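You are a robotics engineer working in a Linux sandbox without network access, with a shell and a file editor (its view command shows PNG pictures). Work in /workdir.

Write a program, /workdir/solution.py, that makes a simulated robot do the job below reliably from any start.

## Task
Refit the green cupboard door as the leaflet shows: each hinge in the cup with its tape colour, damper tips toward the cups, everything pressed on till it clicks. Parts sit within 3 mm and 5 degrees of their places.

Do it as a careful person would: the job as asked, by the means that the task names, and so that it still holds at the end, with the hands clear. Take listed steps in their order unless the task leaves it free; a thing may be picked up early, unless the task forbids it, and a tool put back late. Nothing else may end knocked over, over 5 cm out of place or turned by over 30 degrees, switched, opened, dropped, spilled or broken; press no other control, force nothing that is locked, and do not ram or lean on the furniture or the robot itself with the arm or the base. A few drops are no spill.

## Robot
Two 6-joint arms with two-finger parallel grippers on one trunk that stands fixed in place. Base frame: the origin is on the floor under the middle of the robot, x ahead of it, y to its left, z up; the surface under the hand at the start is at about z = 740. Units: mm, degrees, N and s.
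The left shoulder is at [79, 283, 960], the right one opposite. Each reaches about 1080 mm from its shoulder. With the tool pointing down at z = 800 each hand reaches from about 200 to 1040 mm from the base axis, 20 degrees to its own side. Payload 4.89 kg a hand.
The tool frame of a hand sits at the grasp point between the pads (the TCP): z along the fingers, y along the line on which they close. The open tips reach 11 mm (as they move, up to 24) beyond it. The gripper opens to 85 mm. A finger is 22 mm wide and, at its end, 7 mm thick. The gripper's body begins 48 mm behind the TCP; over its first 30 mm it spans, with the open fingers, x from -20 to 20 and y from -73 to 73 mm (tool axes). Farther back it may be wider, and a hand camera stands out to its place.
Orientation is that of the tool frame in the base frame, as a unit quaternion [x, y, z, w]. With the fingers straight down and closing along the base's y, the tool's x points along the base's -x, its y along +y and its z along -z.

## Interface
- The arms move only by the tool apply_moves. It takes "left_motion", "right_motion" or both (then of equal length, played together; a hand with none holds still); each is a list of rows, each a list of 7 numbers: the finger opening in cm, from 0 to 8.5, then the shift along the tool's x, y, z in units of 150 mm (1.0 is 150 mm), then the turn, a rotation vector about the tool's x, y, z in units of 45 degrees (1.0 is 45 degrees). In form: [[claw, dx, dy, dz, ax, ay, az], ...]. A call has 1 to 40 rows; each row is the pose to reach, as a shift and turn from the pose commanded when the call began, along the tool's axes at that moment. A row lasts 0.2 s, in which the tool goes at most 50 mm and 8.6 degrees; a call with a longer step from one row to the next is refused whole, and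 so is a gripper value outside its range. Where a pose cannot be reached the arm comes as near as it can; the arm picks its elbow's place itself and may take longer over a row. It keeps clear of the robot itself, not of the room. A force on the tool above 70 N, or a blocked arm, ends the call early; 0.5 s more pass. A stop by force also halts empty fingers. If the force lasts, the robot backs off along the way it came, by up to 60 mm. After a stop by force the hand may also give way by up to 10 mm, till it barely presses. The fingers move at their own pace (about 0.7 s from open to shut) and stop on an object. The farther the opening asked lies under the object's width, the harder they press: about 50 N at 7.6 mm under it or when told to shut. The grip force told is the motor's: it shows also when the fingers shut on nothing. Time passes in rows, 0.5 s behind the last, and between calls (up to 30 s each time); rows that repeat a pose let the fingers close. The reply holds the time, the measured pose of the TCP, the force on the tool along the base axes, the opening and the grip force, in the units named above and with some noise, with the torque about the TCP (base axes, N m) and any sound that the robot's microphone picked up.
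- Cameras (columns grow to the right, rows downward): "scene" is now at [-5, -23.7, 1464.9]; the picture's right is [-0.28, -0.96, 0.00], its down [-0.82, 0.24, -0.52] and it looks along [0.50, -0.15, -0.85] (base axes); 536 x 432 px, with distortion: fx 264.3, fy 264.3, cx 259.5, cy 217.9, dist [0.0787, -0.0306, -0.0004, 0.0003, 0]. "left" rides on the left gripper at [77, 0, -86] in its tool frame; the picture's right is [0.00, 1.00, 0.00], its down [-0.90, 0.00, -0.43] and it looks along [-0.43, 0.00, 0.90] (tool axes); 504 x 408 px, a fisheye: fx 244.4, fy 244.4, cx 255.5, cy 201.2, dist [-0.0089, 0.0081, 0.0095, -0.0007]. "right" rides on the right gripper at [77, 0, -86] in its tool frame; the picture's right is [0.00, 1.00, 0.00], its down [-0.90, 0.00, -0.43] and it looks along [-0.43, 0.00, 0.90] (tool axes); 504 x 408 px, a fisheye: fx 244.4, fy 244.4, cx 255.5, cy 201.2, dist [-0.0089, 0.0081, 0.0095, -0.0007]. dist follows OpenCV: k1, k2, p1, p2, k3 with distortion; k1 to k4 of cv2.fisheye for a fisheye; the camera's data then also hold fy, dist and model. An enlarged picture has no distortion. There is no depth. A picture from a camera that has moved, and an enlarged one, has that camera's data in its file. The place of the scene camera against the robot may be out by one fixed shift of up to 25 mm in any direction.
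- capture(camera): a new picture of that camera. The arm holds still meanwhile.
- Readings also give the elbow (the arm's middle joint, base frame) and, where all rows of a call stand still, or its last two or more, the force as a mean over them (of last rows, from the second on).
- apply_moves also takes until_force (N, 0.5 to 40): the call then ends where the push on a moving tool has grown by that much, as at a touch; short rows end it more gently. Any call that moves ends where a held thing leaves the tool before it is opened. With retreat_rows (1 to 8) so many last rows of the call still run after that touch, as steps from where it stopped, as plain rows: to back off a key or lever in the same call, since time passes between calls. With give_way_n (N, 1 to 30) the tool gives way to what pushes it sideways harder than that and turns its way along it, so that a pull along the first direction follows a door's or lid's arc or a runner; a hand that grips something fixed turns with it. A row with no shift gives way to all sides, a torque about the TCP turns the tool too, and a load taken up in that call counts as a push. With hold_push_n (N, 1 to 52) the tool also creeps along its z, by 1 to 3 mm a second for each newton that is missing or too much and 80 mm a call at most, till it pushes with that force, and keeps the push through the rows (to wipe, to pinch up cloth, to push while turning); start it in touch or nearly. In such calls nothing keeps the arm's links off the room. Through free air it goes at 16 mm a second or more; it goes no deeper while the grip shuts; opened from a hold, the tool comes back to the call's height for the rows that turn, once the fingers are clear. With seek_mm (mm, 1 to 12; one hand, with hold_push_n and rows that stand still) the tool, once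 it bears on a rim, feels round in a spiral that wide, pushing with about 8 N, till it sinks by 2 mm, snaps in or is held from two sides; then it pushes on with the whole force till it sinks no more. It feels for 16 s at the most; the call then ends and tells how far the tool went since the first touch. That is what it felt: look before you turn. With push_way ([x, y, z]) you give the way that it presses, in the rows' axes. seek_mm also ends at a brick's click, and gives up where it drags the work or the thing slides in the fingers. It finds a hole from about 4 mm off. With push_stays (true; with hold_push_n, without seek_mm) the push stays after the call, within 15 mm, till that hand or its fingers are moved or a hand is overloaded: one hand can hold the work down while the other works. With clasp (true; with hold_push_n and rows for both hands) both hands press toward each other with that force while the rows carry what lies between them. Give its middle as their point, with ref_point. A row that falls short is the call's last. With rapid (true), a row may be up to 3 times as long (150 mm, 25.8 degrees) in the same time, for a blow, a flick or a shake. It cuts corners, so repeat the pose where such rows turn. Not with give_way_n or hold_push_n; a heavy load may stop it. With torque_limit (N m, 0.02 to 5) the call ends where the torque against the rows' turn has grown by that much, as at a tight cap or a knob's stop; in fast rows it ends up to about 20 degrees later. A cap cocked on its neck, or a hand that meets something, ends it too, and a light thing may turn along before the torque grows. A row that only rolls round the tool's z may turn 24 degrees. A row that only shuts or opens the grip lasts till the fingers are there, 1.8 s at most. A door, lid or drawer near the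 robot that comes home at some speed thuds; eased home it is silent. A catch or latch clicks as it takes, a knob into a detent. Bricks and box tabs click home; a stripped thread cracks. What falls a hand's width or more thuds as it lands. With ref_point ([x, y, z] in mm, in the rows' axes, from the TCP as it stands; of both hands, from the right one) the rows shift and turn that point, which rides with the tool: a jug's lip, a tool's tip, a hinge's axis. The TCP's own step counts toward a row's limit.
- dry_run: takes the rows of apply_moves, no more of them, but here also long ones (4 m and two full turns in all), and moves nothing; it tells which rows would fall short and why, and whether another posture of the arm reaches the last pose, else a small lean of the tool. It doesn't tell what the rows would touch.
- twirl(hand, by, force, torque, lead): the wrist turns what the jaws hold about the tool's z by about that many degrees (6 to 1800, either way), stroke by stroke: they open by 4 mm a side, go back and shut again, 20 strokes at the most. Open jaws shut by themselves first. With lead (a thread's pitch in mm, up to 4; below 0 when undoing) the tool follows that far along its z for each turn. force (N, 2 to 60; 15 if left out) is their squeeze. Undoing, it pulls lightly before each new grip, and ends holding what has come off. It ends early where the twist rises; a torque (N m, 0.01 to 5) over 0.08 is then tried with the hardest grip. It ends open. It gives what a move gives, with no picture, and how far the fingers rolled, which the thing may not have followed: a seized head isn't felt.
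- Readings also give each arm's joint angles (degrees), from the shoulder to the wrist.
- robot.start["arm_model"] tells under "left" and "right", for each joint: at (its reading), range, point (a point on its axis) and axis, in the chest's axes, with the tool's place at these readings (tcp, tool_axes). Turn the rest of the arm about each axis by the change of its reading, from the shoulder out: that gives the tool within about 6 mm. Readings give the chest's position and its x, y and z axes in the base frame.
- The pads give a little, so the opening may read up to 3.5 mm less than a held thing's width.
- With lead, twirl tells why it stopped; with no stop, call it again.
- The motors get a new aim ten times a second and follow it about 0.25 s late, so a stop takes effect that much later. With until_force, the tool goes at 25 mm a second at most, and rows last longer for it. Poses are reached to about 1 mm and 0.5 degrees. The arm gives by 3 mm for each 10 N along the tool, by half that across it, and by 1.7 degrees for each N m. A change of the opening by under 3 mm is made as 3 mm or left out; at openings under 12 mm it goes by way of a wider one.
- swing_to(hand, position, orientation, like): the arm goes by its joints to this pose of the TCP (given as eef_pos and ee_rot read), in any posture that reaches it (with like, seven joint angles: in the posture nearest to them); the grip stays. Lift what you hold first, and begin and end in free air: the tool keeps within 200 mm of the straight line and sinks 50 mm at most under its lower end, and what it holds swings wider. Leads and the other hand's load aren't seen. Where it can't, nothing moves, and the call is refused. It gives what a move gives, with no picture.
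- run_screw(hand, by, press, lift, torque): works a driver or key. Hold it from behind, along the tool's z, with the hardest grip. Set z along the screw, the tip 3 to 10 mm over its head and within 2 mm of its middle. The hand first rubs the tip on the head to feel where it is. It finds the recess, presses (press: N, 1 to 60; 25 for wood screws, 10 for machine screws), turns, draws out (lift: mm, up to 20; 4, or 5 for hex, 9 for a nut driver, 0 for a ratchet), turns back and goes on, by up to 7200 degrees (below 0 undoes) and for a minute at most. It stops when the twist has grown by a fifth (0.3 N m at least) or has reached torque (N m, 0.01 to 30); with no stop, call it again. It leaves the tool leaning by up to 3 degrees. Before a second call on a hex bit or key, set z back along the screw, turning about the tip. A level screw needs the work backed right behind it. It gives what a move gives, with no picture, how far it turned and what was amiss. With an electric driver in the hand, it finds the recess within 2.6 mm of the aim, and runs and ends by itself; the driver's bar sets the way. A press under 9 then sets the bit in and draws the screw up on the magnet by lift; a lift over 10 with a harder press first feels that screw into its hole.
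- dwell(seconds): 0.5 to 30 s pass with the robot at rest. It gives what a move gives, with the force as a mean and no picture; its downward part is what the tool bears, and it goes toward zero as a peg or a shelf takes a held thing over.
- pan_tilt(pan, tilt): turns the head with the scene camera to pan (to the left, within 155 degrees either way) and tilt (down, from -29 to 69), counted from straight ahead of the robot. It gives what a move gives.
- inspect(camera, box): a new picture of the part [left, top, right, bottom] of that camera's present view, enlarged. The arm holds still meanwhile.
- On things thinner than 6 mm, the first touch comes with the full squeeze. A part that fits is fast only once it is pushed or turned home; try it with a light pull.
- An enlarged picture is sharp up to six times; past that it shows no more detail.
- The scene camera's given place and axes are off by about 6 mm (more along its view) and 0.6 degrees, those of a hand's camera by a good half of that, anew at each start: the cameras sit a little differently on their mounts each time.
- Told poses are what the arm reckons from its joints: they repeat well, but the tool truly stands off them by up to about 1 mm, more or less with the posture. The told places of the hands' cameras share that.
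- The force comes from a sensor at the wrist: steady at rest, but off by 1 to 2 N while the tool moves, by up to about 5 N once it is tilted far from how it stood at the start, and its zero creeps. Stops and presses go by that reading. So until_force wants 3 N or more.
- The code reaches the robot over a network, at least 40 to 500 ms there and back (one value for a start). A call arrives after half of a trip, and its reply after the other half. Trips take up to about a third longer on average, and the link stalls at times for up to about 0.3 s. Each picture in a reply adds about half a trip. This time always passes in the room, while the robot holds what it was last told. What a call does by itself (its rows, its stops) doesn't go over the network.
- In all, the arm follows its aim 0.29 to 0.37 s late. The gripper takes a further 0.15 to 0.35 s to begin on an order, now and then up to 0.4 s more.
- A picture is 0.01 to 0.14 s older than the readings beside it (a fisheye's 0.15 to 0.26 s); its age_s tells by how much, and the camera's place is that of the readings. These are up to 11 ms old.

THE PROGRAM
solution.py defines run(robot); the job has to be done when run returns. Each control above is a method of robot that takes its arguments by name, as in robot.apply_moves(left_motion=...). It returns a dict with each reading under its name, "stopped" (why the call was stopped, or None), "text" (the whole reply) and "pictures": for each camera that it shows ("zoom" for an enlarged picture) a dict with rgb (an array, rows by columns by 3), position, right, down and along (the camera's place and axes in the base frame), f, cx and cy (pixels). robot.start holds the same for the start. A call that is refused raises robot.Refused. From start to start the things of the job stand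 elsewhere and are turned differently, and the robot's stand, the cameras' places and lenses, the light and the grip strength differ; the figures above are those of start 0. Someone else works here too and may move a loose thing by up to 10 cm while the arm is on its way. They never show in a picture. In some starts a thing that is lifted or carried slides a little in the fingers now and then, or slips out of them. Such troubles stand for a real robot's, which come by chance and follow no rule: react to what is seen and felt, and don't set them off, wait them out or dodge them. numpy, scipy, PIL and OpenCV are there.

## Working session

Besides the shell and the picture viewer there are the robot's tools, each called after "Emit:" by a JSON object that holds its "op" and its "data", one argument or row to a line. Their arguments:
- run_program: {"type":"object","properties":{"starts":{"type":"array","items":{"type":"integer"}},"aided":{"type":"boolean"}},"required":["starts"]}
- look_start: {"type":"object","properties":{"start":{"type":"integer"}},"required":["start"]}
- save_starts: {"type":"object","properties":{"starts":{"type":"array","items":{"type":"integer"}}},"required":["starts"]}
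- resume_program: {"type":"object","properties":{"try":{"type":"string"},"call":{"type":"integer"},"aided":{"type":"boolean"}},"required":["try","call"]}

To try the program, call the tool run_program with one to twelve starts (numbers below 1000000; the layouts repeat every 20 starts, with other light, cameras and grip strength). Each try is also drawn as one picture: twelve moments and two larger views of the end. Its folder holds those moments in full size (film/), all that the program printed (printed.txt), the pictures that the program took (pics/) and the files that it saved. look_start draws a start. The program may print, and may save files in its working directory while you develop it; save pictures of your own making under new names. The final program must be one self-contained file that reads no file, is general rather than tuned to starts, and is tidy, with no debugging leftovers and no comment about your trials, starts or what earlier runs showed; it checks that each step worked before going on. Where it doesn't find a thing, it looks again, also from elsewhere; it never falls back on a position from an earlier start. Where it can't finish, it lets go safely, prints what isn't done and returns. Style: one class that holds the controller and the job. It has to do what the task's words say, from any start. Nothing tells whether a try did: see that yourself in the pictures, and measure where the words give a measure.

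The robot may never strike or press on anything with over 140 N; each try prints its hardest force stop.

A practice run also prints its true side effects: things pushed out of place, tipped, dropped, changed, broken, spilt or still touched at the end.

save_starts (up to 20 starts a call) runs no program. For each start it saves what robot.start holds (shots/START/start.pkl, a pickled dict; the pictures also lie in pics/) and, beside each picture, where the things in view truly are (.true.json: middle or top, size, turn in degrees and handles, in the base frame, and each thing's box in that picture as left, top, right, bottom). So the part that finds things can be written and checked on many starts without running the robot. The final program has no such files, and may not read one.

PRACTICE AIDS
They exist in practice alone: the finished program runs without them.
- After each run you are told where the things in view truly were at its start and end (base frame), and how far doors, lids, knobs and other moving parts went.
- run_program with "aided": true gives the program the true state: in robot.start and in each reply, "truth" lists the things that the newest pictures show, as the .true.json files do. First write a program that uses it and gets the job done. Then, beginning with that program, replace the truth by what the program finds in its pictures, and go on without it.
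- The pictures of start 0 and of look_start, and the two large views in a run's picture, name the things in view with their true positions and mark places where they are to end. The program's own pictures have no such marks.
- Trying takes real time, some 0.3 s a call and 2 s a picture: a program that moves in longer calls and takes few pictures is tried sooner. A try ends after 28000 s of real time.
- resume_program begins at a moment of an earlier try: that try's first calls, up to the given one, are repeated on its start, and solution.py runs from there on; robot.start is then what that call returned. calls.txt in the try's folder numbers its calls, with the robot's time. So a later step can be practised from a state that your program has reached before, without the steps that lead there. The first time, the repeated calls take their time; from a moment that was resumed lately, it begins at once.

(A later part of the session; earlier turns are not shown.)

View /workdir/runs/002_start1/pics/000_scene.png

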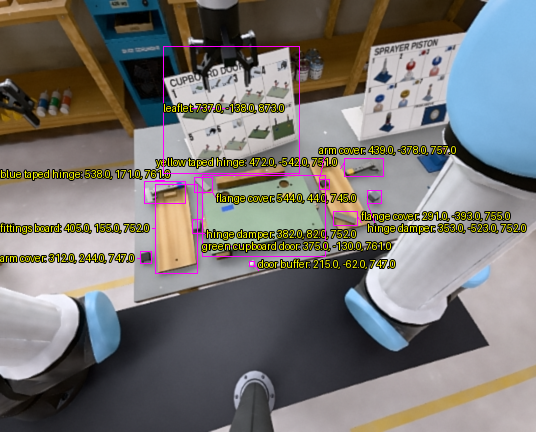

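```bash
cd /workdir; python3 -c "
import numpy, scipy, cv2, PIL; print(numpy.__version__, scipy.__version__, cv2.__version__, PIL.__version__)"; python3 -c "import matplotlib" ; python3 -c "import torch"; python3 -c "import sklearn"; which gcc g++ cc clang; lscpu | head -30
python3 - <<'E'
import json
for s in range(20):
    T={}
    print('---',s)
    seen=set()
    for c in ['scene','right','left']:
        for t in json.load(open(f'shots/{s}/pics/000_{c}.true.json'))['things']:
            k=(t['name'],tuple(t['centre']))
            if k in seen: continue
            seen.add(k)
            print(t['name'].ljust(22),t['centre'],t['size'],t['yaw'],t['tilt'],t['foot_top_z'], [k for k in t if k not in('name','centre','size','yaw','tilt','foot_top_z','box')])
E
```

```text
2.3.5 1.16.1 4.12.0 12.3.0
--- 0
blue taped hinge       [561.0, 136.0, 766.0] [62.0, 127.0, 32.0] -86.0 0 [750.0, 783.0] []
yellow taped hinge     [291.0, -402.0, 754.0] [62.0, 129.0, 32.0] -3.0 23 [718.0, 790.0] []
flange cover           [472.0, 246.0, 745.0] [70.0, 23.0, 11.0] 135.0 0 [740.0, 751.0] []
flange cover           [540.0, -490.0, 751.0] [70.0, 23.0, 11.0] -143.0 9 [740.0, 761.0] []
hinge damper           [312.0, 212.0, 756.0] [25.0, 40.0, 24.0] -137.0 25 [740.0, 772.0] []
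hinge damper           [320.0, -555.0, 752.0] [25.0, 40.0, 24.0] -171.0 0 [740.0, 764.0] []
arm cover              [405.0, 159.0, 757.0] [25.0, 27.0, 13.0] 137.0 0 [750.0, 763.0] []
arm cover              [380.0, -359.0, 751.0] [25.0, 27.0, 13.0] 115.0 25 [740.0, 763.0] []
door buffer            [273.0, -169.0, 747.0] [14.0, 14.0, 18.0] 25.0 90 [740.0, 754.0] []
door buffer            [618.0, -220.0, 747.0] [14.0, 14.0, 18.0] -24.0 90 [740.0, 754.0] []
green cupboard door    [425.0, -130.0, 761.0] [360.0, 220.0, 19.0] -90.0 0 [752.0, 771.0] []
leaflet                [778.0, -215.0, 873.0] [420.0, 193.0, 265.0] -90.0 0 [740.0, 1005.0] []
fittings board         [444.0, 149.0, 752.0] [110.0, 300.0, 25.0] -88.0 0 [740.0, 765.0] []
fittings board         [455.0, -415.0, 752.0] [110.0, 300.0, 25.0] -90.0 0 [740.0, 765.0] []
--- 1
blue taped hinge       [538.0, 171.0, 761.0] [62.0, 127.0, 32.0] -168.0 9 [735.0, 788.0] []
yellow taped hinge     [472.0, -542.0, 751.0] [62.0, 129.0, 32.0] 4.0 9 [725.0, 778.0] []
flange cover           [544.0, 44.0, 745.0] [70.0, 23.0, 11.0] 29.0 0 [740.0, 751.0] []
flange cover           [291.0, -393.0, 755.0] [70.0, 23.0, 11.0] 54.0 0 [750.0, 761.0] []
hinge damper           [382.0, 82.0, 752.0] [25.0, 40.0, 24.0] -111.0 90 [740.0, 765.0] []
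hinge damper           [353.0, -523.0, 752.0] [25.0, 40.0, 24.0] 109.0 0 [740.0, 764.0] []
arm cover              [312.0, 244.0, 747.0] [25.0, 27.0, 13.0] -85.0 0 [740.0, 753.0] []
arm cover              [439.0, -378.0, 757.0] [25.0, 27.0, 13.0] -77.0 0 [750.0, 763.0] []
door buffer            [215.0, -62.0, 747.0] [14.0, 14.0, 18.0] -41.0 90 [740.0, 754.0] []
door buffer            [408.0, -338.0, 747.0] [14.0, 14.0, 18.0] -165.0 90 [740.0, 754.0] []
leaflet                [737.0, -138.0, 873.0] [420.0, 193.0, 265.0] -79.0 0 [740.0, 1005.0] []
green cupboard door    [375.0, -130.0, 761.0] [360.0, 220.0, 19.0] -90.0 0 [752.0, 771.0] []
fittings board         [405.0, 155.0, 752.0] [110.0, 300.0, 25.0] -90.0 0 [740.0, 765.0] []
--- 2
blue taped hinge       [684.0, 188.0, 766.0] [62.0, 127.0, 32.0] -149.0 0 [750.0, 783.0] []
yellow taped hinge     [598.0, -392.0, 761.0] [62.0, 129.0, 32.0] 129.0 9 [735.0, 788.0] []
flange cover           [480.0, 218.0, 753.0] [70.0, 23.0, 11.0] -126.0 8 [743.0, 763.0] []
flange cover           [333.0, -349.0, 745.0] [70.0, 23.0, 11.0] 83.0 0 [740.0, 751.0] []
hinge damper           [371.0, 134.0, 752.0] [25.0, 40.0, 24.0] 68.0 0 [740.0, 764.0] []
hinge damper           [389.0, -515.0, 752.0] [25.0, 40.0, 24.0] 99.0 0 [740.0, 764.0] []
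arm cover              [583.0, 216.0, 757.0] [25.0, 27.0, 13.0] -82.0 0 [750.0, 763.0] []
arm cover              [362.0, -450.0, 757.0] [25.0, 27.0, 13.0] -134.0 0 [750.0, 763.0] []
door buffer            [336.0, -164.0, 747.0] [14.0, 14.0, 18.0] 91.0 90 [740.0, 754.0] []
door buffer            [306.0, -241.0, 747.0] [14.0, 14.0, 18.0] -136.0 90 [740.0, 754.0] []
green cupboard door    [475.0, -130.0, 761.0] [360.0, 220.0, 19.0] -90.0 0 [752.0, 771.0] []
leaflet                [791.0, -252.0, 873.0] [420.0, 193.0, 265.0] -92.0 0 [740.0, 1005.0] []
fittings board         [505.0, -415.0, 752.0] [110.0, 300.0, 25.0] -90.0 0 [740.0, 765.0] []
fittings board         [566.0, 172.0, 752.0] [110.0, 300.0, 25.0] -84.0 0 [740.0, 765.0] []
--- 3
blue taped hinge       [568.0, -19.0, 761.0] [62.0, 127.0, 32.0] -6.0 11 [733.0, 788.0] []
yellow taped hinge     [522.0, -535.0, 766.0] [62.0, 129.0, 32.0] -90.0 0 [750.0, 782.0] []
flange cover           [351.0, 26.0, 755.0] [70.0, 23.0, 11.0] 172.0 0 [750.0, 761.0] []
flange cover           [306.0, -691.0, 745.0] [70.0, 23.0, 11.0] 8.0 0 [740.0, 751.0] []
hinge damper           [484.0, 7.0, 762.0] [25.0, 40.0, 24.0] -79.0 0 [750.0, 774.0] []
hinge damper           [219.0, -318.0, 752.0] [25.0, 40.0, 24.0] -100.0 0 [740.0, 764.0] []
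arm cover              [293.0, -42.0, 757.0] [25.0, 27.0, 13.0] -49.0 0 [750.0, 763.0] []
arm cover              [208.0, -444.0, 747.0] [25.0, 27.0, 13.0] -111.0 0 [740.0, 753.0] []
door buffer            [254.0, 97.0, 747.0] [14.0, 14.0, 18.0] 124.0 90 [740.0, 754.0] []
door buffer            [223.0, -616.0, 747.0] [14.0, 14.0, 18.0] -51.0 90 [740.0, 754.0] []
knurled piston nut     [440.0, -980.0, 875.0] [37.0, 37.0, 28.0] -90.0 0 [861.0, 889.0] []
brass gland            [440.0, -980.0, 855.0] [44.0, 44.0, 12.0] -90.0 0 [849.0, 861.0] []
blue packing ring      [440.0, -980.0, 843.0] [44.0, 44.0, 11.0] -90.0 0 [838.0, 849.0] []
leather packing ring   [440.0, -980.0, 832.0] [44.0, 44.0, 11.0] -90.0 0 [827.0, 838.0] []
blue packing ring      [440.0, -980.0, 821.0] [44.0, 44.0, 11.0] -90.0 0 [816.0, 827.0] []
new piston seal        [440.0, -980.0, 809.0] [44.0, 44.0, 14.0] -90.0 0 [802.0, 816.0] []
--- 4
blue taped hinge       [542.0, 52.0, 761.0] [62.0, 127.0, 32.0] 88.0 9 [735.0, 788.0] []
yellow taped hinge     [449.0, -580.0, 758.0] [62.0, 129.0, 32.0] 176.0 15 [726.0, 790.0] []
flange cover           [281.0, 68.0, 745.0] [70.0, 23.0, 11.0] 115.0 0 [740.0, 751.0] []
flange cover           [309.0, -461.0, 754.0] [70.0, 23.0, 11.0] -96.0 3 [747.0, 761.0] []
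hinge damper           [431.0, 68.0, 762.0] [25.0, 40.0, 24.0] 164.0 0 [750.0, 774.0] []
hinge damper           [265.0, -336.0, 752.0] [25.0, 40.0, 24.0] -17.0 0 [740.0, 764.0] []
arm cover              [499.0, 167.0, 751.0] [25.0, 27.0, 13.0] 50.0 25 [740.0, 763.0] []
arm cover              [259.0, -500.0, 755.0] [25.0, 27.0, 13.0] 64.0 31 [740.0, 770.0] []
door buffer            [270.0, -79.0, 747.0] [14.0, 14.0, 18.0] 109.0 90 [740.0, 754.0] []
door buffer            [293.0, -400.0, 747.0] [14.0, 14.0, 18.0] -160.0 90 [740.0, 754.0] []
leaflet                [789.0, -218.0, 873.0] [420.0, 193.0, 265.0] -96.0 0 [740.0, 1005.0] []
green cupboard door    [425.0, -180.0, 761.0] [360.0, 220.0, 19.0] -90.0 0 [752.0, 771.0] []
fittings board         [455.0, 105.0, 752.0] [110.0, 300.0, 25.0] -90.0 0 [740.0, 765.0] []
--- 5
blue taped hinge       [610.0, 310.0, 751.0] [62.0, 127.0, 32.0] 93.0 9 [725.0, 778.0] []
yellow taped hinge     [595.0, -409.0, 761.0] [62.0, 129.0, 32.0] -81.0 9 [734.0, 788.0] []
flange cover           [444.0, 166.0, 755.0] [70.0, 23.0, 11.0] 23.0 0 [750.0, 761.0] []
flange cover           [339.0, -358.0, 751.0] [70.0, 23.0, 11.0] 123.0 9 [740.0, 762.0] []
hinge damper           [323.0, 152.0, 752.0] [25.0, 40.0, 24.0] -128.0 0 [740.0, 764.0] []
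hinge damper           [437.0, -373.0, 762.0] [25.0, 40.0, 24.0] 91.0 0 [750.0, 774.0] []
arm cover              [331.0, 275.0, 747.0] [25.0, 27.0, 13.0] -104.0 0 [740.0, 753.0] []
arm cover              [703.0, -285.0, 747.0] [25.0, 27.0, 13.0] 21.0 0 [740.0, 753.0] []
door buffer            [440.0, 284.0, 747.0] [14.0, 14.0, 18.0] 164.0 90 [740.0, 754.0] []
door buffer            [338.0, -10.0, 747.0] [14.0, 14.0, 18.0] 41.0 90 [740.0, 754.0] []
green cupboard door    [475.0, -80.0, 761.0] [360.0, 220.0, 19.0] -90.0 0 [752.0, 771.0] []
leaflet                [816.0, 18.0, 873.0] [420.0, 193.0, 265.0] -102.0 0 [740.0, 1005.0] []
fittings board         [507.0, 196.0, 752.0] [110.0, 300.0, 25.0] -88.0 0 [740.0, 765.0] []
fittings board         [505.0, -365.0, 752.0] [110.0, 300.0, 25.0] -90.0 0 [740.0, 765.0] []
--- 6
blue taped hinge       [535.0, 85.0, 761.0] [62.0, 127.0, 32.0] 77.0 9 [735.0, 788.0] []
yellow taped hinge     [674.0, -484.0, 755.0] [62.0, 129.0, 32.0] 38.0 3 [735.0, 775.0] []
flange cover           [692.0, -81.0, 745.0] [70.0, 23.0, 11.0] -89.0 0 [740.0, 751.0] []
flange cover           [421.0, -514.0, 755.0] [70.0, 23.0, 11.0] 138.0 0 [750.0, 761.0] []
hinge damper           [417.0, 83.0, 762.0] [25.0, 40.0, 24.0] 58.0 0 [750.0, 774.0] []
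hinge damper           [663.0, -360.0, 752.0] [25.0, 40.0, 24.0] -100.0 0 [740.0, 764.0] []
arm cover              [314.0, 7.0, 747.0] [25.0, 27.0, 13.0] -12.0 0 [740.0, 753.0] []
arm cover              [315.0, -329.0, 747.0] [25.0, 27.0, 13.0] -155.0 0 [740.0, 753.0] []
door buffer            [589.0, 197.0, 747.0] [14.0, 14.0, 18.0] 38.0 90 [740.0, 754.0] []
door buffer            [465.0, -399.0, 747.0] [14.0, 14.0, 18.0] 143.0 90 [740.0, 754.0] []
green cupboard door    [475.0, -180.0, 761.0] [360.0, 220.0, 19.0] -90.0 0 [752.0, 771.0] []
leaflet                [857.0, -132.0, 873.0] [420.0, 193.0, 265.0] -91.0 0 [740.0, 1005.0] []
fittings board         [519.0, -511.0, 752.0] [110.0, 300.0, 25.0] -80.0 0 [740.0, 765.0] []
fittings board         [515.0, 107.0, 752.0] [110.0, 300.0, 25.0] -90.0 0 [740.0, 765.0] []
--- 7
blue taped hinge       [585.0, 105.0, 766.0] [62.0, 127.0, 32.0] -90.0 0 [750.0, 782.0] []
yellow taped hinge     [426.0, -464.0, 761.0] [62.0, 129.0, 32.0] -92.0 9 [735.0, 788.0] []
flange cover           [512.0, 192.0, 745.0] [70.0, 23.0, 11.0] -176.0 0 [740.0, 751.0] []
flange cover           [434.0, -615.0, 745.0] [70.0, 23.0, 11.0] -179.0 0 [740.0, 751.0] []
hinge damper           [627.0, 190.0, 754.0] [25.0, 40.0, 24.0] -171.0 52 [731.0, 778.0] []
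hinge damper           [311.0, -281.0, 752.0] [25.0, 40.0, 24.0] -153.0 0 [740.0, 764.0] []
arm cover              [670.0, -98.0, 747.0] [25.0, 27.0, 13.0] -174.0 0 [740.0, 753.0] []
arm cover              [503.0, -608.0, 747.0] [25.0, 27.0, 13.0] -79.0 0 [740.0, 753.0] []
door buffer            [511.0, 21.0, 747.0] [14.0, 14.0, 18.0] -145.0 90 [740.0, 754.0] []
door buffer            [649.0, -472.0, 747.0] [14.0, 14.0, 18.0] 159.0 90 [740.0, 754.0] []
green cupboard door    [475.0, -180.0, 761.0] [360.0, 220.0, 19.0] -90.0 0 [752.0, 771.0] []
fittings board         [505.0, 105.0, 752.0] [110.0, 300.0, 25.0] -90.0 0 [740.0, 765.0] []
leaflet                [846.0, -268.0, 873.0] [420.0, 193.0, 265.0] -93.0 0 [740.0, 1005.0] []
fittings board         [467.0, -448.0, 752.0] [110.0, 300.0, 25.0] -88.0 0 [740.0, 765.0] []
--- 8
blue taped hinge       [569.0, 63.0, 761.0] [62.0, 127.0, 32.0] -100.0 9 [735.0, 788.0] []
yellow taped hinge     [575.0, -607.0, 758.0] [62.0, 129.0, 32.0] -170.0 15 [726.0, 790.0] []
flange cover           [668.0, -52.0, 750.0] [70.0, 23.0, 11.0] 173.0 28 [740.0, 760.0] []
flange cover           [469.0, -685.0, 745.0] [70.0, 23.0, 11.0] -93.0 0 [740.0, 751.0] []
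hinge damper           [411.0, 25.0, 762.0] [25.0, 40.0, 24.0] 31.0 0 [750.0, 774.0] []
hinge damper           [403.0, -666.0, 752.0] [25.0, 40.0, 24.0] -36.0 0 [740.0, 764.0] []
arm cover              [324.0, -215.0, 747.0] [25.0, 27.0, 13.0] 171.0 0 [740.0, 753.0] []
arm cover              [359.0, -490.0, 747.0] [25.0, 27.0, 13.0] 38.0 0 [740.0, 753.0] []
door buffer            [403.0, 108.0, 747.0] [14.0, 14.0, 18.0] 134.0 90 [740.0, 754.0] []
door buffer            [669.0, -359.0, 747.0] [14.0, 14.0, 18.0] 90.0 90 [740.0, 754.0] []
knurled piston nut     [540.0, -980.0, 875.0] [37.0, 37.0, 28.0] -90.0 0 [861.0, 889.0] []
brass gland            [540.0, -980.0, 855.0] [44.0, 44.0, 12.0] -90.0 0 [849.0, 861.0] []
blue packing ring      [540.0, -980.0, 843.0] [44.0, 44.0, 11.0] -90.0 0 [838.0, 849.0] []
leather packing ring   [540.0, -980.0, 832.0] [44.0, 44.0, 11.0] -90.0 0 [827.0, 838.0] []
blue packing ring      [540.0, -980.0, 821.0] [44.0, 44.0, 11.0] -90.0 0 [816.0, 827.0] []
new piston seal        [540.0, -980.0, 809.0] [44.0, 44.0, 14.0] -90.0 0 [802.0, 816.0] []
--- 9
blue taped hinge       [555.0, 230.0, 761.0] [62.0, 127.0, 32.0] -80.0 10 [734.0, 789.0] []
yellow taped hinge     [594.0, -381.0, 766.0] [62.0, 129.0, 32.0] -37.0 0 [750.0, 782.0] []
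flange cover           [379.0, 295.0, 745.0] [70.0, 23.0, 11.0] -128.0 0 [740.0, 751.0] []
flange cover           [621.0, -215.0, 745.0] [70.0, 23.0, 11.0] 55.0 0 [740.0, 751.0] []
hinge damper           [602.0, 152.0, 762.0] [25.0, 40.0, 24.0] 174.0 0 [750.0, 774.0] []
hinge damper           [416.0, -506.0, 752.0] [25.0, 40.0, 24.0] -109.0 90 [740.0, 765.0] []
arm cover              [483.0, 123.0, 752.0] [25.0, 27.0, 13.0] -172.0 28 [740.0, 765.0] []
arm cover              [267.0, -329.0, 747.0] [25.0, 27.0, 13.0] -21.0 0 [740.0, 753.0] []
door buffer            [283.0, 156.0, 747.0] [14.0, 14.0, 18.0] 141.0 90 [740.0, 754.0] []
door buffer            [285.0, -134.0, 747.0] [14.0, 14.0, 18.0] -68.0 90 [740.0, 754.0] []
leaflet                [777.0, -59.0, 873.0] [420.0, 193.0, 265.0] -91.0 0 [740.0, 1005.0] []
green cupboard door    [425.0, -80.0, 761.0] [360.0, 220.0, 19.0] -90.0 0 [752.0, 771.0] []
fittings board         [464.0, 188.0, 752.0] [110.0, 300.0, 25.0] -86.0 0 [740.0, 765.0] []
--- 10
blue taped hinge       [607.0, 175.0, 766.0] [62.0, 127.0, 32.0] 128.0 0 [750.0, 783.0] []
yellow taped hinge     [753.0, -366.0, 751.0] [62.0, 129.0, 32.0] -152.0 9 [725.0, 778.0] []
flange cover           [653.0, 35.0, 745.0] [70.0, 23.0, 11.0] 34.0 0 [740.0, 751.0] []
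flange cover           [516.0, -424.0, 755.0] [70.0, 23.0, 11.0] 7.0 0 [750.0, 761.0] []
hinge damper           [359.0, 236.0, 752.0] [25.0, 40.0, 24.0] -158.0 0 [740.0, 764.0] []
hinge damper           [439.0, -567.0, 752.0] [25.0, 40.0, 24.0] 152.0 0 [740.0, 764.0] []
arm cover              [420.0, 243.0, 747.0] [25.0, 27.0, 13.0] 86.0 0 [740.0, 753.0] []
arm cover              [655.0, -524.0, 747.0] [25.0, 27.0, 13.0] -39.0 0 [740.0, 753.0] []
door buffer            [323.0, 99.0, 747.0] [14.0, 14.0, 18.0] 12.0 90 [740.0, 754.0] []
door buffer            [453.0, -340.0, 747.0] [14.0, 14.0, 18.0] 136.0 90 [740.0, 754.0] []
leaflet                [825.0, -55.0, 873.0] [420.0, 193.0, 265.0] -95.0 0 [740.0, 1005.0] []
green cupboard door    [475.0, -130.0, 761.0] [360.0, 220.0, 19.0] -90.0 0 [752.0, 771.0] []
fittings board         [505.0, 155.0, 752.0] [110.0, 300.0, 25.0] -90.0 0 [740.0, 765.0] []
fittings board         [505.0, -415.0, 752.0] [110.0, 300.0, 25.0] -90.0 0 [740.0, 765.0] []
--- 11
blue taped hinge       [576.0, 146.0, 753.0] [62.0, 127.0, 32.0] 38.0 8 [726.0, 779.0] []
yellow taped hinge     [531.0, -435.0, 761.0] [62.0, 129.0, 32.0] 108.0 9 [735.0, 788.0] []
flange cover           [262.0, -35.0, 745.0] [70.0, 23.0, 11.0] -96.0 0 [740.0, 751.0] []
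flange cover           [407.0, -569.0, 745.0] [70.0, 23.0, 11.0] -170.0 0 [740.0, 751.0] []
hinge damper           [392.0, 61.0, 762.0] [25.0, 40.0, 24.0] -134.0 0 [750.0, 774.0] []
hinge damper           [287.0, -427.0, 752.0] [25.0, 40.0, 24.0] -153.0 90 [740.0, 765.0] []
arm cover              [387.0, 209.0, 747.0] [25.0, 27.0, 13.0] 68.0 0 [740.0, 753.0] []
arm cover              [499.0, -584.0, 747.0] [25.0, 27.0, 13.0] 133.0 0 [740.0, 753.0] []
door buffer            [314.0, 195.0, 747.0] [14.0, 14.0, 18.0] 131.0 90 [740.0, 754.0] []
door buffer            [285.0, -216.0, 747.0] [14.0, 14.0, 18.0] 119.0 90 [740.0, 754.0] []
green cupboard door    [425.0, -180.0, 761.0] [360.0, 220.0, 19.0] -90.0 0 [752.0, 771.0] []
leaflet                [772.0, -199.0, 873.0] [420.0, 193.0, 265.0] -104.0 0 [740.0, 1005.0] []
fittings board         [436.0, 87.0, 752.0] [110.0, 300.0, 25.0] -84.0 0 [740.0, 765.0] []
fittings board         [455.0, -465.0, 752.0] [110.0, 300.0, 25.0] -90.0 0 [740.0, 765.0] []
--- 12
blue taped hinge       [589.0, 20.0, 759.0] [62.0, 127.0, 32.0] -18.0 15 [725.0, 793.0] []
yellow taped hinge     [609.0, -674.0, 755.0] [62.0, 129.0, 32.0] 41.0 3 [735.0, 774.0] []
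flange cover           [732.0, 79.0, 745.0] [70.0, 23.0, 11.0] -179.0 0 [740.0, 751.0] []
flange cover           [365.0, -603.0, 745.0] [70.0, 23.0, 11.0] 115.0 0 [740.0, 751.0] []
hinge damper           [383.0, 70.0, 752.0] [25.0, 40.0, 24.0] -13.0 0 [740.0, 764.0] []
hinge damper           [702.0, -468.0, 752.0] [25.0, 40.0, 24.0] -167.0 0 [740.0, 764.0] []
arm cover              [380.0, -78.0, 747.0] [25.0, 27.0, 13.0] -27.0 0 [740.0, 753.0] []
arm cover              [439.0, -556.0, 753.0] [25.0, 27.0, 13.0] 90.0 32 [740.0, 766.0] []
door buffer            [388.0, -134.0, 747.0] [14.0, 14.0, 18.0] 50.0 90 [740.0, 754.0] []
door buffer            [430.0, -677.0, 747.0] [14.0, 14.0, 18.0] 103.0 90 [740.0, 754.0] []
green cupboard door    [525.0, -280.0, 761.0] [360.0, 220.0, 19.0] -90.0 0 [752.0, 771.0] []
fittings board         [573.0, -7.0, 752.0] [110.0, 300.0, 25.0] -91.0 0 [740.0, 765.0] []
fittings board         [597.0, -591.0, 752.0] [110.0, 300.0, 25.0] -90.0 0 [740.0, 765.0] []
--- 13
blue taped hinge       [585.0, 155.0, 766.0] [62.0, 127.0, 32.0] -90.0 0 [750.0, 782.0] []
yellow taped hinge     [634.0, -499.0, 751.0] [62.0, 129.0, 32.0] 126.0 9 [725.0, 778.0] []
flange cover           [676.0, 45.0, 745.0] [70.0, 23.0, 11.0] 151.0 0 [740.0, 751.0] []
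flange cover           [479.0, -461.0, 755.0] [70.0, 23.0, 11.0] 165.0 0 [750.0, 761.0] []
hinge damper           [523.0, 228.0, 752.0] [25.0, 40.0, 24.0] 30.0 0 [740.0, 764.0] []
hinge damper           [338.0, -410.0, 756.0] [25.0, 40.0, 24.0] -150.0 25 [740.0, 772.0] []
arm cover              [620.0, 242.0, 747.0] [25.0, 27.0, 13.0] 153.0 0 [740.0, 753.0] []
arm cover              [413.0, -532.0, 747.0] [25.0, 27.0, 13.0] 92.0 0 [740.0, 753.0] []
door buffer            [378.0, 262.0, 747.0] [14.0, 14.0, 18.0] 7.0 90 [740.0, 754.0] []
door buffer            [533.0, -335.0, 747.0] [14.0, 14.0, 18.0] 167.0 90 [740.0, 754.0] []
green cupboard door    [475.0, -130.0, 761.0] [360.0, 220.0, 19.0] -90.0 0 [752.0, 771.0] []
leaflet                [848.0, -140.0, 873.0] [420.0, 193.0, 265.0] -85.0 0 [740.0, 1005.0] []
fittings board         [505.0, -415.0, 752.0] [110.0, 300.0, 25.0] -90.0 0 [740.0, 765.0] []
fittings board         [505.0, 155.0, 752.0] [110.0, 300.0, 25.0] -90.0 0 [740.0, 765.0] []
--- 14
blue taped hinge       [534.0, 138.0, 766.0] [62.0, 127.0, 32.0] -13.0 0 [750.0, 783.0] []
yellow taped hinge     [438.0, -543.0, 751.0] [62.0, 129.0, 32.0] 14.0 9 [725.0, 778.0] []
flange cover           [358.0, 183.0, 754.0] [70.0, 23.0, 11.0] 110.0 4 [745.0, 762.0] []
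flange cover           [572.0, -266.0, 745.0] [70.0, 23.0, 11.0] -117.0 0 [740.0, 751.0] []
hinge damper           [243.0, 228.0, 752.0] [25.0, 40.0, 24.0] -26.0 0 [740.0, 764.0] []
hinge damper           [378.0, -341.0, 752.0] [25.0, 40.0, 24.0] -91.0 0 [740.0, 764.0] []
arm cover              [227.0, -89.0, 747.0] [25.0, 27.0, 13.0] 96.0 0 [740.0, 753.0] []
arm cover              [213.0, -285.0, 747.0] [25.0, 27.0, 13.0] -18.0 0 [740.0, 753.0] []
door buffer            [216.0, 180.0, 747.0] [14.0, 14.0, 18.0] -171.0 90 [740.0, 754.0] []
door buffer            [225.0, -181.0, 747.0] [14.0, 14.0, 18.0] -113.0 90 [740.0, 754.0] []
leaflet                [769.0, -52.0, 873.0] [420.0, 193.0, 265.0] -89.0 0 [740.0, 1005.0] []
green cupboard door    [375.0, -130.0, 761.0] [360.0, 220.0, 19.0] -90.0 0 [752.0, 771.0] []
fittings board         [412.0, 134.0, 752.0] [110.0, 300.0, 25.0] -89.0 0 [740.0, 765.0] []
--- 15
blue taped hinge       [556.0, 49.0, 751.0] [62.0, 127.0, 32.0] 26.0 9 [725.0, 778.0] []
yellow taped hinge     [504.0, -450.0, 756.0] [62.0, 129.0, 32.0] 155.0 14 [723.0, 788.0] []
flange cover           [407.0, 279.0, 751.0] [70.0, 23.0, 11.0] -126.0 9 [740.0, 762.0] []
flange cover           [229.0, -270.0, 745.0] [70.0, 23.0, 11.0] -74.0 0 [740.0, 751.0] []
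hinge damper           [593.0, 247.0, 752.0] [25.0, 40.0, 24.0] 41.0 0 [740.0, 764.0] []
hinge damper           [336.0, -466.0, 752.0] [25.0, 40.0, 24.0] -153.0 0 [740.0, 764.0] []
arm cover              [396.0, 140.0, 751.0] [25.0, 27.0, 13.0] 104.0 25 [740.0, 763.0] []
arm cover              [313.0, -295.0, 751.0] [25.0, 27.0, 13.0] 124.0 25 [740.0, 763.0] []
door buffer            [238.0, 9.0, 747.0] [14.0, 14.0, 18.0] 106.0 90 [740.0, 754.0] []
door buffer            [215.0, -135.0, 747.0] [14.0, 14.0, 18.0] -90.0 90 [740.0, 754.0] []
leaflet                [771.0, -109.0, 873.0] [420.0, 193.0, 265.0] -92.0 0 [740.0, 1005.0] []
green cupboard door    [375.0, -80.0, 761.0] [360.0, 220.0, 19.0] -90.0 0 [752.0, 771.0] []
fittings board         [405.0, 205.0, 752.0] [110.0, 300.0, 25.0] -90.0 0 [740.0, 765.0] []
fittings board         [435.0, -351.0, 752.0] [110.0, 300.0, 25.0] -89.0 0 [740.0, 765.0] []
--- 16
blue taped hinge       [687.0, 191.0, 763.0] [62.0, 127.0, 32.0] 76.0 14 [731.0, 794.0] []
yellow taped hinge     [603.0, -456.0, 755.0] [62.0, 129.0, 32.0] -3.0 3 [735.0, 774.0] []
flange cover           [681.0, 81.0, 745.0] [70.0, 23.0, 11.0] 89.0 0 [740.0, 751.0] []
flange cover           [377.0, -118.0, 745.0] [70.0, 23.0, 11.0] 111.0 0 [740.0, 751.0] []
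hinge damper           [568.0, 289.0, 759.0] [25.0, 40.0, 24.0] -31.0 22 [740.0, 778.0] []
hinge damper           [530.0, -313.0, 752.0] [25.0, 40.0, 24.0] -87.0 0 [740.0, 764.0] []
arm cover              [545.0, 203.0, 757.0] [25.0, 27.0, 13.0] -110.0 0 [750.0, 763.0] []
arm cover              [602.0, -352.0, 751.0] [25.0, 27.0, 13.0] 47.0 25 [740.0, 763.0] []
door buffer            [410.0, 243.0, 747.0] [14.0, 14.0, 18.0] -129.0 90 [740.0, 754.0] []
door buffer            [406.0, -287.0, 747.0] [14.0, 14.0, 18.0] 138.0 90 [740.0, 754.0] []
fittings board         [598.0, 218.0, 752.0] [110.0, 300.0, 25.0] -92.0 0 [740.0, 765.0] []
green cupboard door    [525.0, -80.0, 761.0] [360.0, 220.0, 19.0] -90.0 0 [752.0, 771.0] []
leaflet                [884.0, -103.0, 873.0] [420.0, 193.0, 265.0] -102.0 0 [740.0, 1005.0] []
--- 17
blue taped hinge       [625.0, 94.0, 766.0] [62.0, 127.0, 32.0] -68.0 0 [750.0, 783.0] []
yellow taped hinge     [489.0, -602.0, 751.0] [62.0, 129.0, 32.0] -3.0 9 [725.0, 778.0] []
flange cover           [674.0, -15.0, 745.0] [70.0, 23.0, 11.0] -57.0 0 [740.0, 751.0] []
flange cover           [326.0, -234.0, 745.0] [70.0, 23.0, 11.0] 79.0 0 [740.0, 751.0] []
hinge damper           [315.0, 160.0, 752.0] [25.0, 40.0, 24.0] -116.0 0 [740.0, 764.0] []
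hinge damper           [398.0, -626.0, 752.0] [25.0, 40.0, 24.0] -164.0 0 [740.0, 764.0] []
arm cover              [441.0, 204.0, 747.0] [25.0, 27.0, 13.0] 136.0 0 [740.0, 753.0] []
arm cover              [519.0, -396.0, 752.0] [25.0, 27.0, 13.0] -174.0 18 [740.0, 764.0] []
door buffer            [423.0, 26.0, 747.0] [14.0, 14.0, 18.0] 5.0 90 [740.0, 754.0] []
door buffer            [710.0, -523.0, 747.0] [14.0, 14.0, 18.0] 34.0 90 [740.0, 754.0] []
green cupboard door    [475.0, -180.0, 761.0] [360.0, 220.0, 19.0] -90.0 0 [752.0, 771.0] []
leaflet                [851.0, -113.0, 873.0] [420.0, 193.0, 265.0] -88.0 0 [740.0, 1005.0] []
fittings board         [505.0, 105.0, 752.0] [110.0, 300.0, 25.0] -90.0 0 [740.0, 765.0] []
--- 18
blue taped hinge       [672.0, 260.0, 758.0] [62.0, 127.0, 32.0] 37.0 15 [726.0, 791.0] []
yellow taped hinge     [698.0, -440.0, 751.0] [62.0, 129.0, 32.0] 111.0 9 [725.0, 778.0] []
flange cover           [560.0, 290.0, 745.0] [70.0, 23.0, 11.0] 34.0 0 [740.0, 751.0] []
flange cover           [546.0, -473.0, 745.0] [70.0, 23.0, 11.0] 2.0 0 [740.0, 751.0] []
hinge damper           [460.0, 281.0, 752.0] [25.0, 40.0, 24.0] 54.0 90 [740.0, 765.0] []
hinge damper           [362.0, -199.0, 752.0] [25.0, 40.0, 24.0] 42.0 0 [740.0, 764.0] []
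arm cover              [563.0, 140.0, 751.0] [25.0, 27.0, 13.0] 27.0 25 [740.0, 763.0] []
arm cover              [449.0, -291.0, 747.0] [25.0, 27.0, 13.0] 167.0 0 [740.0, 753.0] []
door buffer            [385.0, -143.0, 747.0] [14.0, 14.0, 18.0] 87.0 90 [740.0, 754.0] []
door buffer            [473.0, -469.0, 747.0] [14.0, 14.0, 18.0] 94.0 90 [740.0, 754.0] []
green cupboard door    [525.0, -80.0, 761.0] [360.0, 220.0, 19.0] -90.0 0 [752.0, 771.0] []
leaflet                [899.0, -62.0, 873.0] [420.0, 193.0, 265.0] -98.0 0 [740.0, 1005.0] []
fittings board         [555.0, 205.0, 752.0] [110.0, 300.0, 25.0] -90.0 0 [740.0, 765.0] []
fittings board         [555.0, -365.0, 752.0] [110.0, 300.0, 25.0] -90.0 0 [740.0, 765.0] []
--- 19
blue taped hinge       [686.0, -19.0, 766.0] [62.0, 127.0, 32.0] 72.0 0 [750.0, 782.0] []
yellow taped hinge     [748.0, -581.0, 766.0] [62.0, 129.0, 32.0] -18.0 0 [750.0, 783.0] []
flange cover           [508.0, -33.0, 755.0] [70.0, 23.0, 11.0] -147.0 0 [750.0, 761.0] []
flange cover           [659.0, -641.0, 751.0] [70.0, 23.0, 11.0] 85.0 9 [740.0, 761.0] []
hinge damper           [522.0, 94.0, 752.0] [25.0, 40.0, 24.0] 58.0 0 [740.0, 764.0] []
hinge damper           [452.0, -497.0, 752.0] [25.0, 40.0, 24.0] 83.0 0 [740.0, 764.0] []
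arm cover              [418.0, -51.0, 752.0] [25.0, 27.0, 13.0] -86.0 29 [740.0, 765.0] []
arm cover              [506.0, -640.0, 747.0] [25.0, 27.0, 13.0] 31.0 0 [740.0, 753.0] []
door buffer            [439.0, -309.0, 747.0] [14.0, 14.0, 18.0] -64.0 90 [740.0, 754.0] []
door buffer            [430.0, -538.0, 747.0] [14.0, 14.0, 18.0] -151.0 90 [740.0, 754.0] []
green cupboard door    [575.0, -280.0, 761.0] [360.0, 220.0, 19.0] -90.0 0 [752.0, 771.0] []
fittings board         [578.0, -7.0, 752.0] [110.0, 300.0, 25.0] -90.0 0 [740.0, 765.0] []
fittings board         [631.0, -557.0, 752.0] [110.0, 300.0, 25.0] -91.0 0 [740.0, 765.0] []Traceback (most recent call last):
  File "<string>", line 1, in <module>
    import matplotlib
ModuleNotFoundError: No module named 'matplotlib'
Traceback (most recent call last):
  File "<string>", line 1, in <module>
    import torch
ModuleNotFoundError: No module named 'torch'
Traceback (most recent call last):
  File "<string>", line 1, in <module>
    import sklearn
ModuleNotFoundError: No module named 'sklearn'
which: no gcc in (/usr/local/sbin:/usr/local/bin:/usr/sbin:/usr/bin:/sbin:/bin)
which: no g++ in (/usr/local/sbin:/usr/local/bin:/usr/sbin:/usr/bin:/sbin:/bin)
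which: no cc in (/usr/local/sbin:/usr/local/bin:/usr/sbin:/usr/bin:/sbin:/bin)
which: no clang in (/usr/local/sbin:/usr/local/bin:/usr/sbin:/usr/bin:/sbin:/bin)
bash: lscpu: command not found
```

```bash
mkdir -p /workdir/dev; cd /workdir; cat > dev/base.py <<'E'
import numpy as np, cv2, pickle, time
from scipy.spatial.transform import Rotation as Rot

def Rz(a): return Rot.from_euler('z', a, degrees=True).as_matrix()
def Ry(a): return Rot.from_euler('y', a, degrees=True).as_matrix()
def Rx(a): return Rot.from_euler('x', a, degrees=True).as_matrix()
DOWN = np.diag([-1., 1., -1.])
def unit(v):
    v=np.asarray(v,float); return v/np.linalg.norm(v)
CAMP=np.array([77.,0,-86.]); CAMA=unit([-0.4300,0,0.9028])

class Base:
    def __init__(s, robot):
        s.r = robot; s.last = robot.start
        s.cmd = {h: (np.array(s.last[h+'_eef_pos'], float), Rot.from_quat(s.last[h+'_ee_rot']).as_matrix()) for h in ('left','right')}
        s.claw = {h: min(85., s.last[h+'_finger_gap']) for h in ('left','right')}
        s.n=0
    def pose(s,h): return np.array(s.last[h+'_eef_pos'], float), Rot.from_quat(s.last[h+'_ee_rot']).as_matrix()
    def go(s, h, p=None, R=None, claw=None, step=45., astep=8., hold=0, **kw):
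        p0,R0 = s.cmd[h]
        p = p0 if p is None else np.array(p,float); R = R0 if R is None else R
        if claw is not None: s.claw[h]=claw
        d = R0.T@(p-p0); rv = Rot.from_matrix(R0.T@R).as_rotvec(degrees=True)
        n = max(1,int(np.ceil(max(np.linalg.norm(d)/step, np.linalg.norm(rv)/astep))))
        if n+hold>40:
            f=30/n
            s.go(h,p0+(p-p0)*f,R0@Rot.from_rotvec(rv*f,degrees=True).as_matrix(),None,step,astep,0,**kw)
            if s.last['stopped']: return s.last
            return s.go(h,p,R,None,step,astep,hold,**kw)
        rows=[[s.claw[h]/10,*(d*i/n/150),*(rv*i/n/45)] for i in list(range(1,n+1))+[n]*hold]
        rows=[[float(x) for x in r] for r in rows]
        s.last = s.r.apply_moves(**{h+'_motion':rows}, **kw)
        s.cmd[h]=(p,R)
        if s.last['stopped'] or kw: 
            s.cmd[h]=s.pose(h)
        if s.last['stopped']: print('STOPPED',s.last['stopped'])
        return s.last
    def look(s,h,target,dist,R):
        a=R@CAMA
        return s.go(h,np.array(target)-a*dist-R@CAMP,R)
    def save(s,name,obj):
        pickle.dump(obj,open(name+'.pkl','wb'))
E
cat > dev/e1.py <<'E'
def run(robot):
    b=Base(robot)
    r=b.go('right',[450,-520,1150])
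    print(r['text']); print(r['pictures'].keys())
    r=robot.inspect(camera='scene',box=[170,35,315,165]); print(r['text'])
    print({k:v for k,v in r['pictures']['zoom'].items() if k!='rgb'}, r['pictures']['zoom']['rgb'].shape)
    r=robot.inspect(camera='scene',box=[170,45,245,110])
    r=robot.inspect(camera='scene',box=[240,45,315,110])
    r=robot.inspect(camera='scene',box=[170,100,245,165])
    r=robot.inspect(camera='scene',box=[240,100,315,165])
    r=robot.inspect(camera='scene',box=[180,150,330,270])
    # leaflet from the hand
    R=Ry(-25)@DOWN
    b.look('right',[760,-215,880],260,R)
    r=robot.capture(camera='right'); print(r['text'])
    for bx in ([90,60,260,210],[250,60,420,210],[90,190,260,340],[250,190,420,340]):
        r=robot.inspect(camera='right',box=bx)
    print(r['text'])
    print({k:v for k,v in r['pictures']['zoom'].items() if k!='rgb'}, r['pictures']['zoom']['rgb'].shape)
E
cat dev/base.py dev/e1.py > solution.py
```

```text
(no output)
```

Emit:
{"op": "run_program", "data": {
  "starts": [0],
  "aided": true
}}

```text
start 0: the program ran to its end; ended at 12 s after 13 calls; force stops 0; side effects: none; picture: runs/003_start0/film.png
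truly, at the start (base frame, mm): blue taped hinge middle [561.0, 136.0, 766.0], turned -86.0 degrees; yellow taped hinge middle [291.0, -402.0, 754.0], turned -3.0 degrees; flange cover middle [472.0, 246.0, 745.0], turned 135.0 degrees; flange cover middle [540.0, -490.0, 751.0], turned -143.0 degrees; hinge damper middle [312.0, 212.0, 756.0], turned -137.0 degrees; hinge damper middle [320.0, -555.0, 752.0], turned -171.0 degrees; arm cover middle [405.0, 159.0, 757.0], turned 137.0 degrees; arm cover middle [380.0, -359.0, 751.0], turned 115.0 degrees; door buffer middle [273.0, -169.0, 747.0], turned 25.0 degrees; door buffer middle [618.0, -220.0, 747.0], turned -24.0 degrees; green cupboard door middle [425.0, -130.0, 761.0], turned -90.0 degrees; leaflet middle [778.0, -215.0, 873.0], turned -90.0 degrees; fittings board middle [444.0, 149.0, 752.0], turned -88.0 degrees; fittings board middle [455.0, -415.0, 752.0], turned -90.0 degrees
truly, at the end (base frame, mm): blue taped hinge middle [561.0, 136.0, 766.0], turned -86.0 degrees; yellow taped hinge middle [291.0, -402.0, 754.0], turned -3.0 degrees; flange cover middle [472.0, 246.0, 745.0], turned 135.0 degrees; flange cover middle [540.0, -490.0, 751.0], turned -143.0 degrees; hinge damper middle [312.0, 212.0, 756.0], turned -137.0 degrees; hinge damper middle [320.0, -555.0, 752.0], turned -171.0 degrees; arm cover middle [405.0, 159.0, 757.0], turned 137.0 degrees; arm cover middle [380.0, -359.0, 751.0], turned 115.0 degrees; door buffer middle [273.0, -169.0, 747.0], turned 25.0 degrees; door buffer middle [618.0, -220.0, 747.0], turned -24.0 degrees; leaflet middle [778.0, -215.0, 873.0], turned -90.0 degrees; green cupboard door middle [425.0, -130.0, 761.0], turned -90.0 degrees; fittings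 board middle [455.0, -415.0, 752.0], turned -90.0 degrees; fittings board middle [444.0, 149.0, 752.0], turned -88.0 degrees
time_s: 2.6
left_eef_pos: [586.3, 356.9, 1064.1]
left_ee_rot: [0.0, 1.0, 0.0, 0.0]
left_ft_force: [0.2, -0.2, -0.1]
left_wrist_torque: [0.05, 0.05, 0.0]
left_finger_gap: 85.3
left_grasp_force: 0.0
left_joint angles: [-7.8, 3.8, 0.0, 97.6, 101.5, 90.0, -7.8]
left_elbow: [88.9, 417.3, 1383.8]
right_eef_pos: [449.1, -519.9, 1149.9]
right_ee_rot: [0.0, 1.0, 0.002, 0.001]
right_ft_force: [-0.4, -0.2, 0.1]
right_wrist_torque: [0.01, -0.05, 0.0]
right_finger_gap: 85.3
right_grasp_force: 0.1
right_joint angles: [-34.0, -15.4, 0.0, 102.1, 86.7, 89.8, -34.0]
right_elbow: [-29.9, -351.1, 1370.1]
right joints allow a turn about the tool's z of: [200.0, -140.0]
chest position: [0.1, 0.1, 960.0]
chest axes: [[1.0, -0.0001, 0.0], [0.0001, 1.0, 0.0], [0.0, 0.0, 1.0]]
head pan, tilt: [-16.3, 58.6]
dict_keys([])
3.46 times; it has an f, cx and cy of its own
{'position': array([  -5. ,  -23.7, 1464.9]), 'right': array([-2.802e-01, -9.599e-01, -1.000e-04]), 'down': array([-0.8191,  0.2391, -0.5215]), 'along': array([ 0.5006, -0.1461, -0.8533]), 'f': 915.7, 'cx': 325.7, 'cy': 615.0, 'age_s': 0.034} (434, 536, 3)
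taken
2.18 times; it has an f, cx and cy of its own
{'position': array([ 559.5, -214.3, 1045.7]), 'right': array([ 0.0017,  1.    , -0.0011]), 'down': array([ 6.397e-01, -2.000e-04,  7.685e-01]), 'along': array([ 0.7685, -0.002 , -0.6397]), 'f': 531.8, 'cx': 13.2, 'cy': 59.4, 'age_s': 0.182} (504, 504, 3)
```

```bash
cd /workdir; ls -R runs/003_start0; cat runs/003_start0/calls.txt
```

```text
runs/003_start0:
calls.txt
film
film.png
pics
printed.txt
solution.py

runs/003_start0/film:
00_0s.png
01_0s.png
02_5s.png
03_5s.png
04_5s.png
05_5s.png
06_11s.png
07_11s.png
08_11s.png
09_11s.png
10_12s.png
11_12s.png

runs/003_start0/pics:
000_left.json
000_left.png
000_right.json
000_right.png
000_scene.json
000_scene.png
002_zoom.json
002_zoom.png
003_zoom.json
003_zoom.png
004_zoom.json
004_zoom.png
005_zoom.json
005_zoom.png
006_zoom.json
006_zoom.png
008_zoom.json
008_zoom.png
010_right.json
010_right.png
011_zoom.json
011_zoom.png
012_zoom.json
012_zoom.png
013_zoom.json
013_zoom.png
015_zoom.json
015_zoom.png
1 2.6 s apply_moves
2 3.0 s inspect
3 3.5 s inspect
4 4.1 s inspect
5 4.6 s inspect
6 5.2 s inspect
7 5.8 s inspect
8 8.7 s apply_moves
9 9.1 s capture
10 9.7 s inspect
11 10.2 s inspect
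12 10.7 s inspect
13 11.2 s inspect
```

View /workdir/runs/003_start0/film.png

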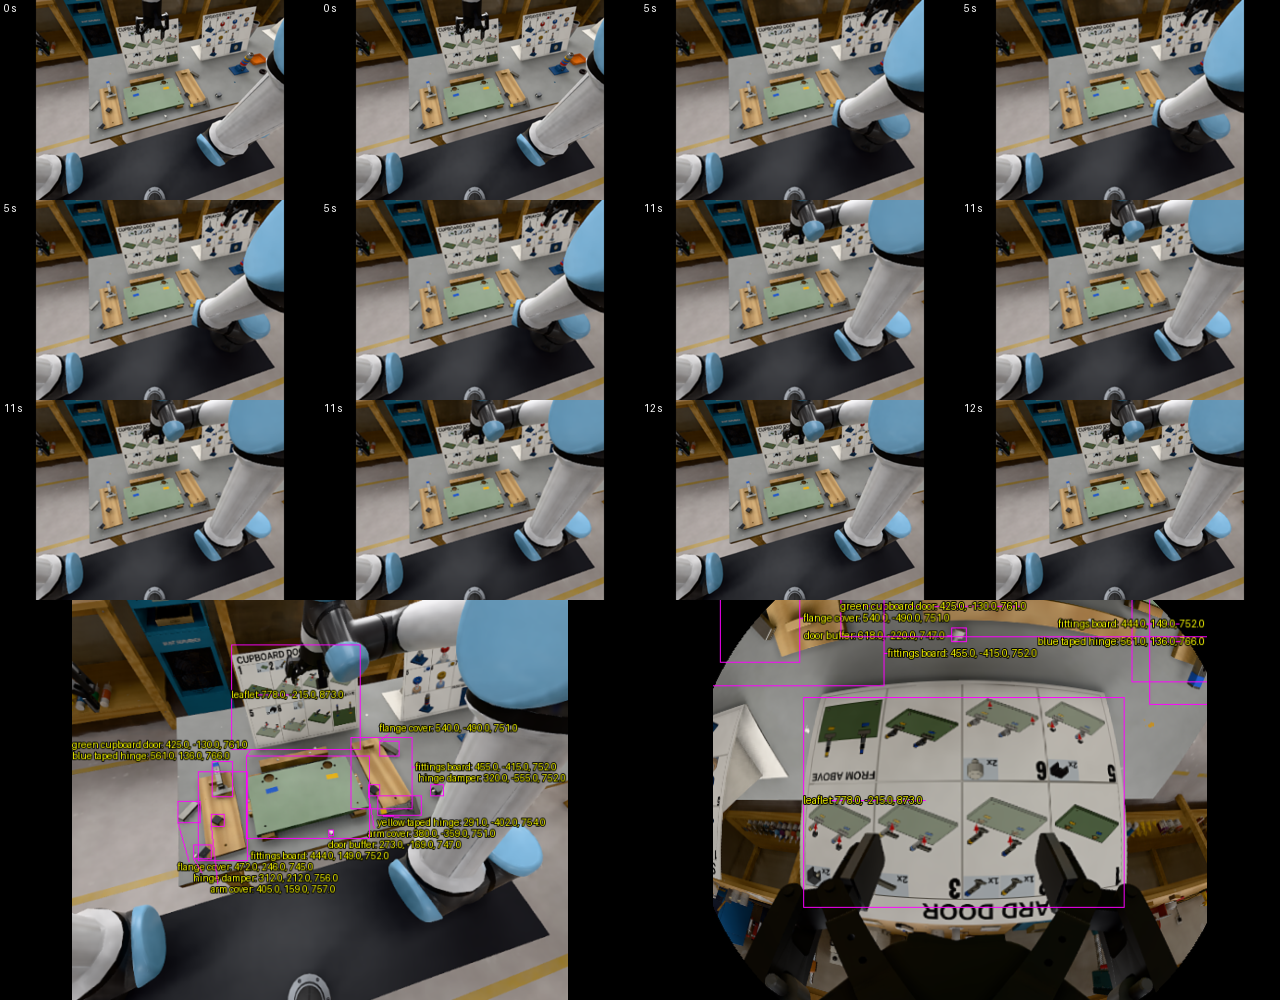

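```bash
cd /workdir; cat > dev/mont.py <<'E'
import sys,cv2,numpy as np
def mont(files,out,cols=2,rot=False,size=None,label=True):
    ims=[cv2.imread(f) if isinstance(f,str) else f for f in files]
    if rot: ims=[i[::-1,::-1].copy() for i in ims]
    if size: ims=[cv2.resize(i,None,fx=size/max(i.shape[:2]),fy=size/max(i.shape[:2]),interpolation=cv2.INTER_CUBIC) for i in ims]
    H=max(i.shape[0] for i in ims);W=max(i.shape[1] for i in ims)
    rows=(len(ims)+cols-1)//cols
    M=np.zeros((rows*H,cols*W,3),np.uint8)
    for k,i in enumerate(ims):
        i=i.copy()
        if label and isinstance(files[k],str): cv2.putText(i,files[k].split('/')[-1][:-4],(3,14),0,0.5,(0,255,255),1)
        M[k//cols*H:k//cols*H+i.shape[0],k%cols*W:k%cols*W+i.shape[1]]=i
    cv2.imwrite(out,M)
if __name__=='__main__':
    import argparse
    p=argparse.ArgumentParser();p.add_argument('out');p.add_argument('files',nargs='+');p.add_argument('-c',type=int,default=2);p.add_argument('-r',action='store_true');p.add_argument('-s',type=int)
    a=p.parse_args();mont(a.files,a.out,a.c,a.r,a.s)
E
P=runs/003_start0/pics; python3 dev/mont.py /tmp/a.png $P/00[2-8]_zoom.png -c 3;  python3 dev/mont.py /tmp/b.png $P/015_zoom.png $P/013_zoom.png $P/012_zoom.png $P/011_zoom.png -r -s 750
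```

```text
(no output)
```

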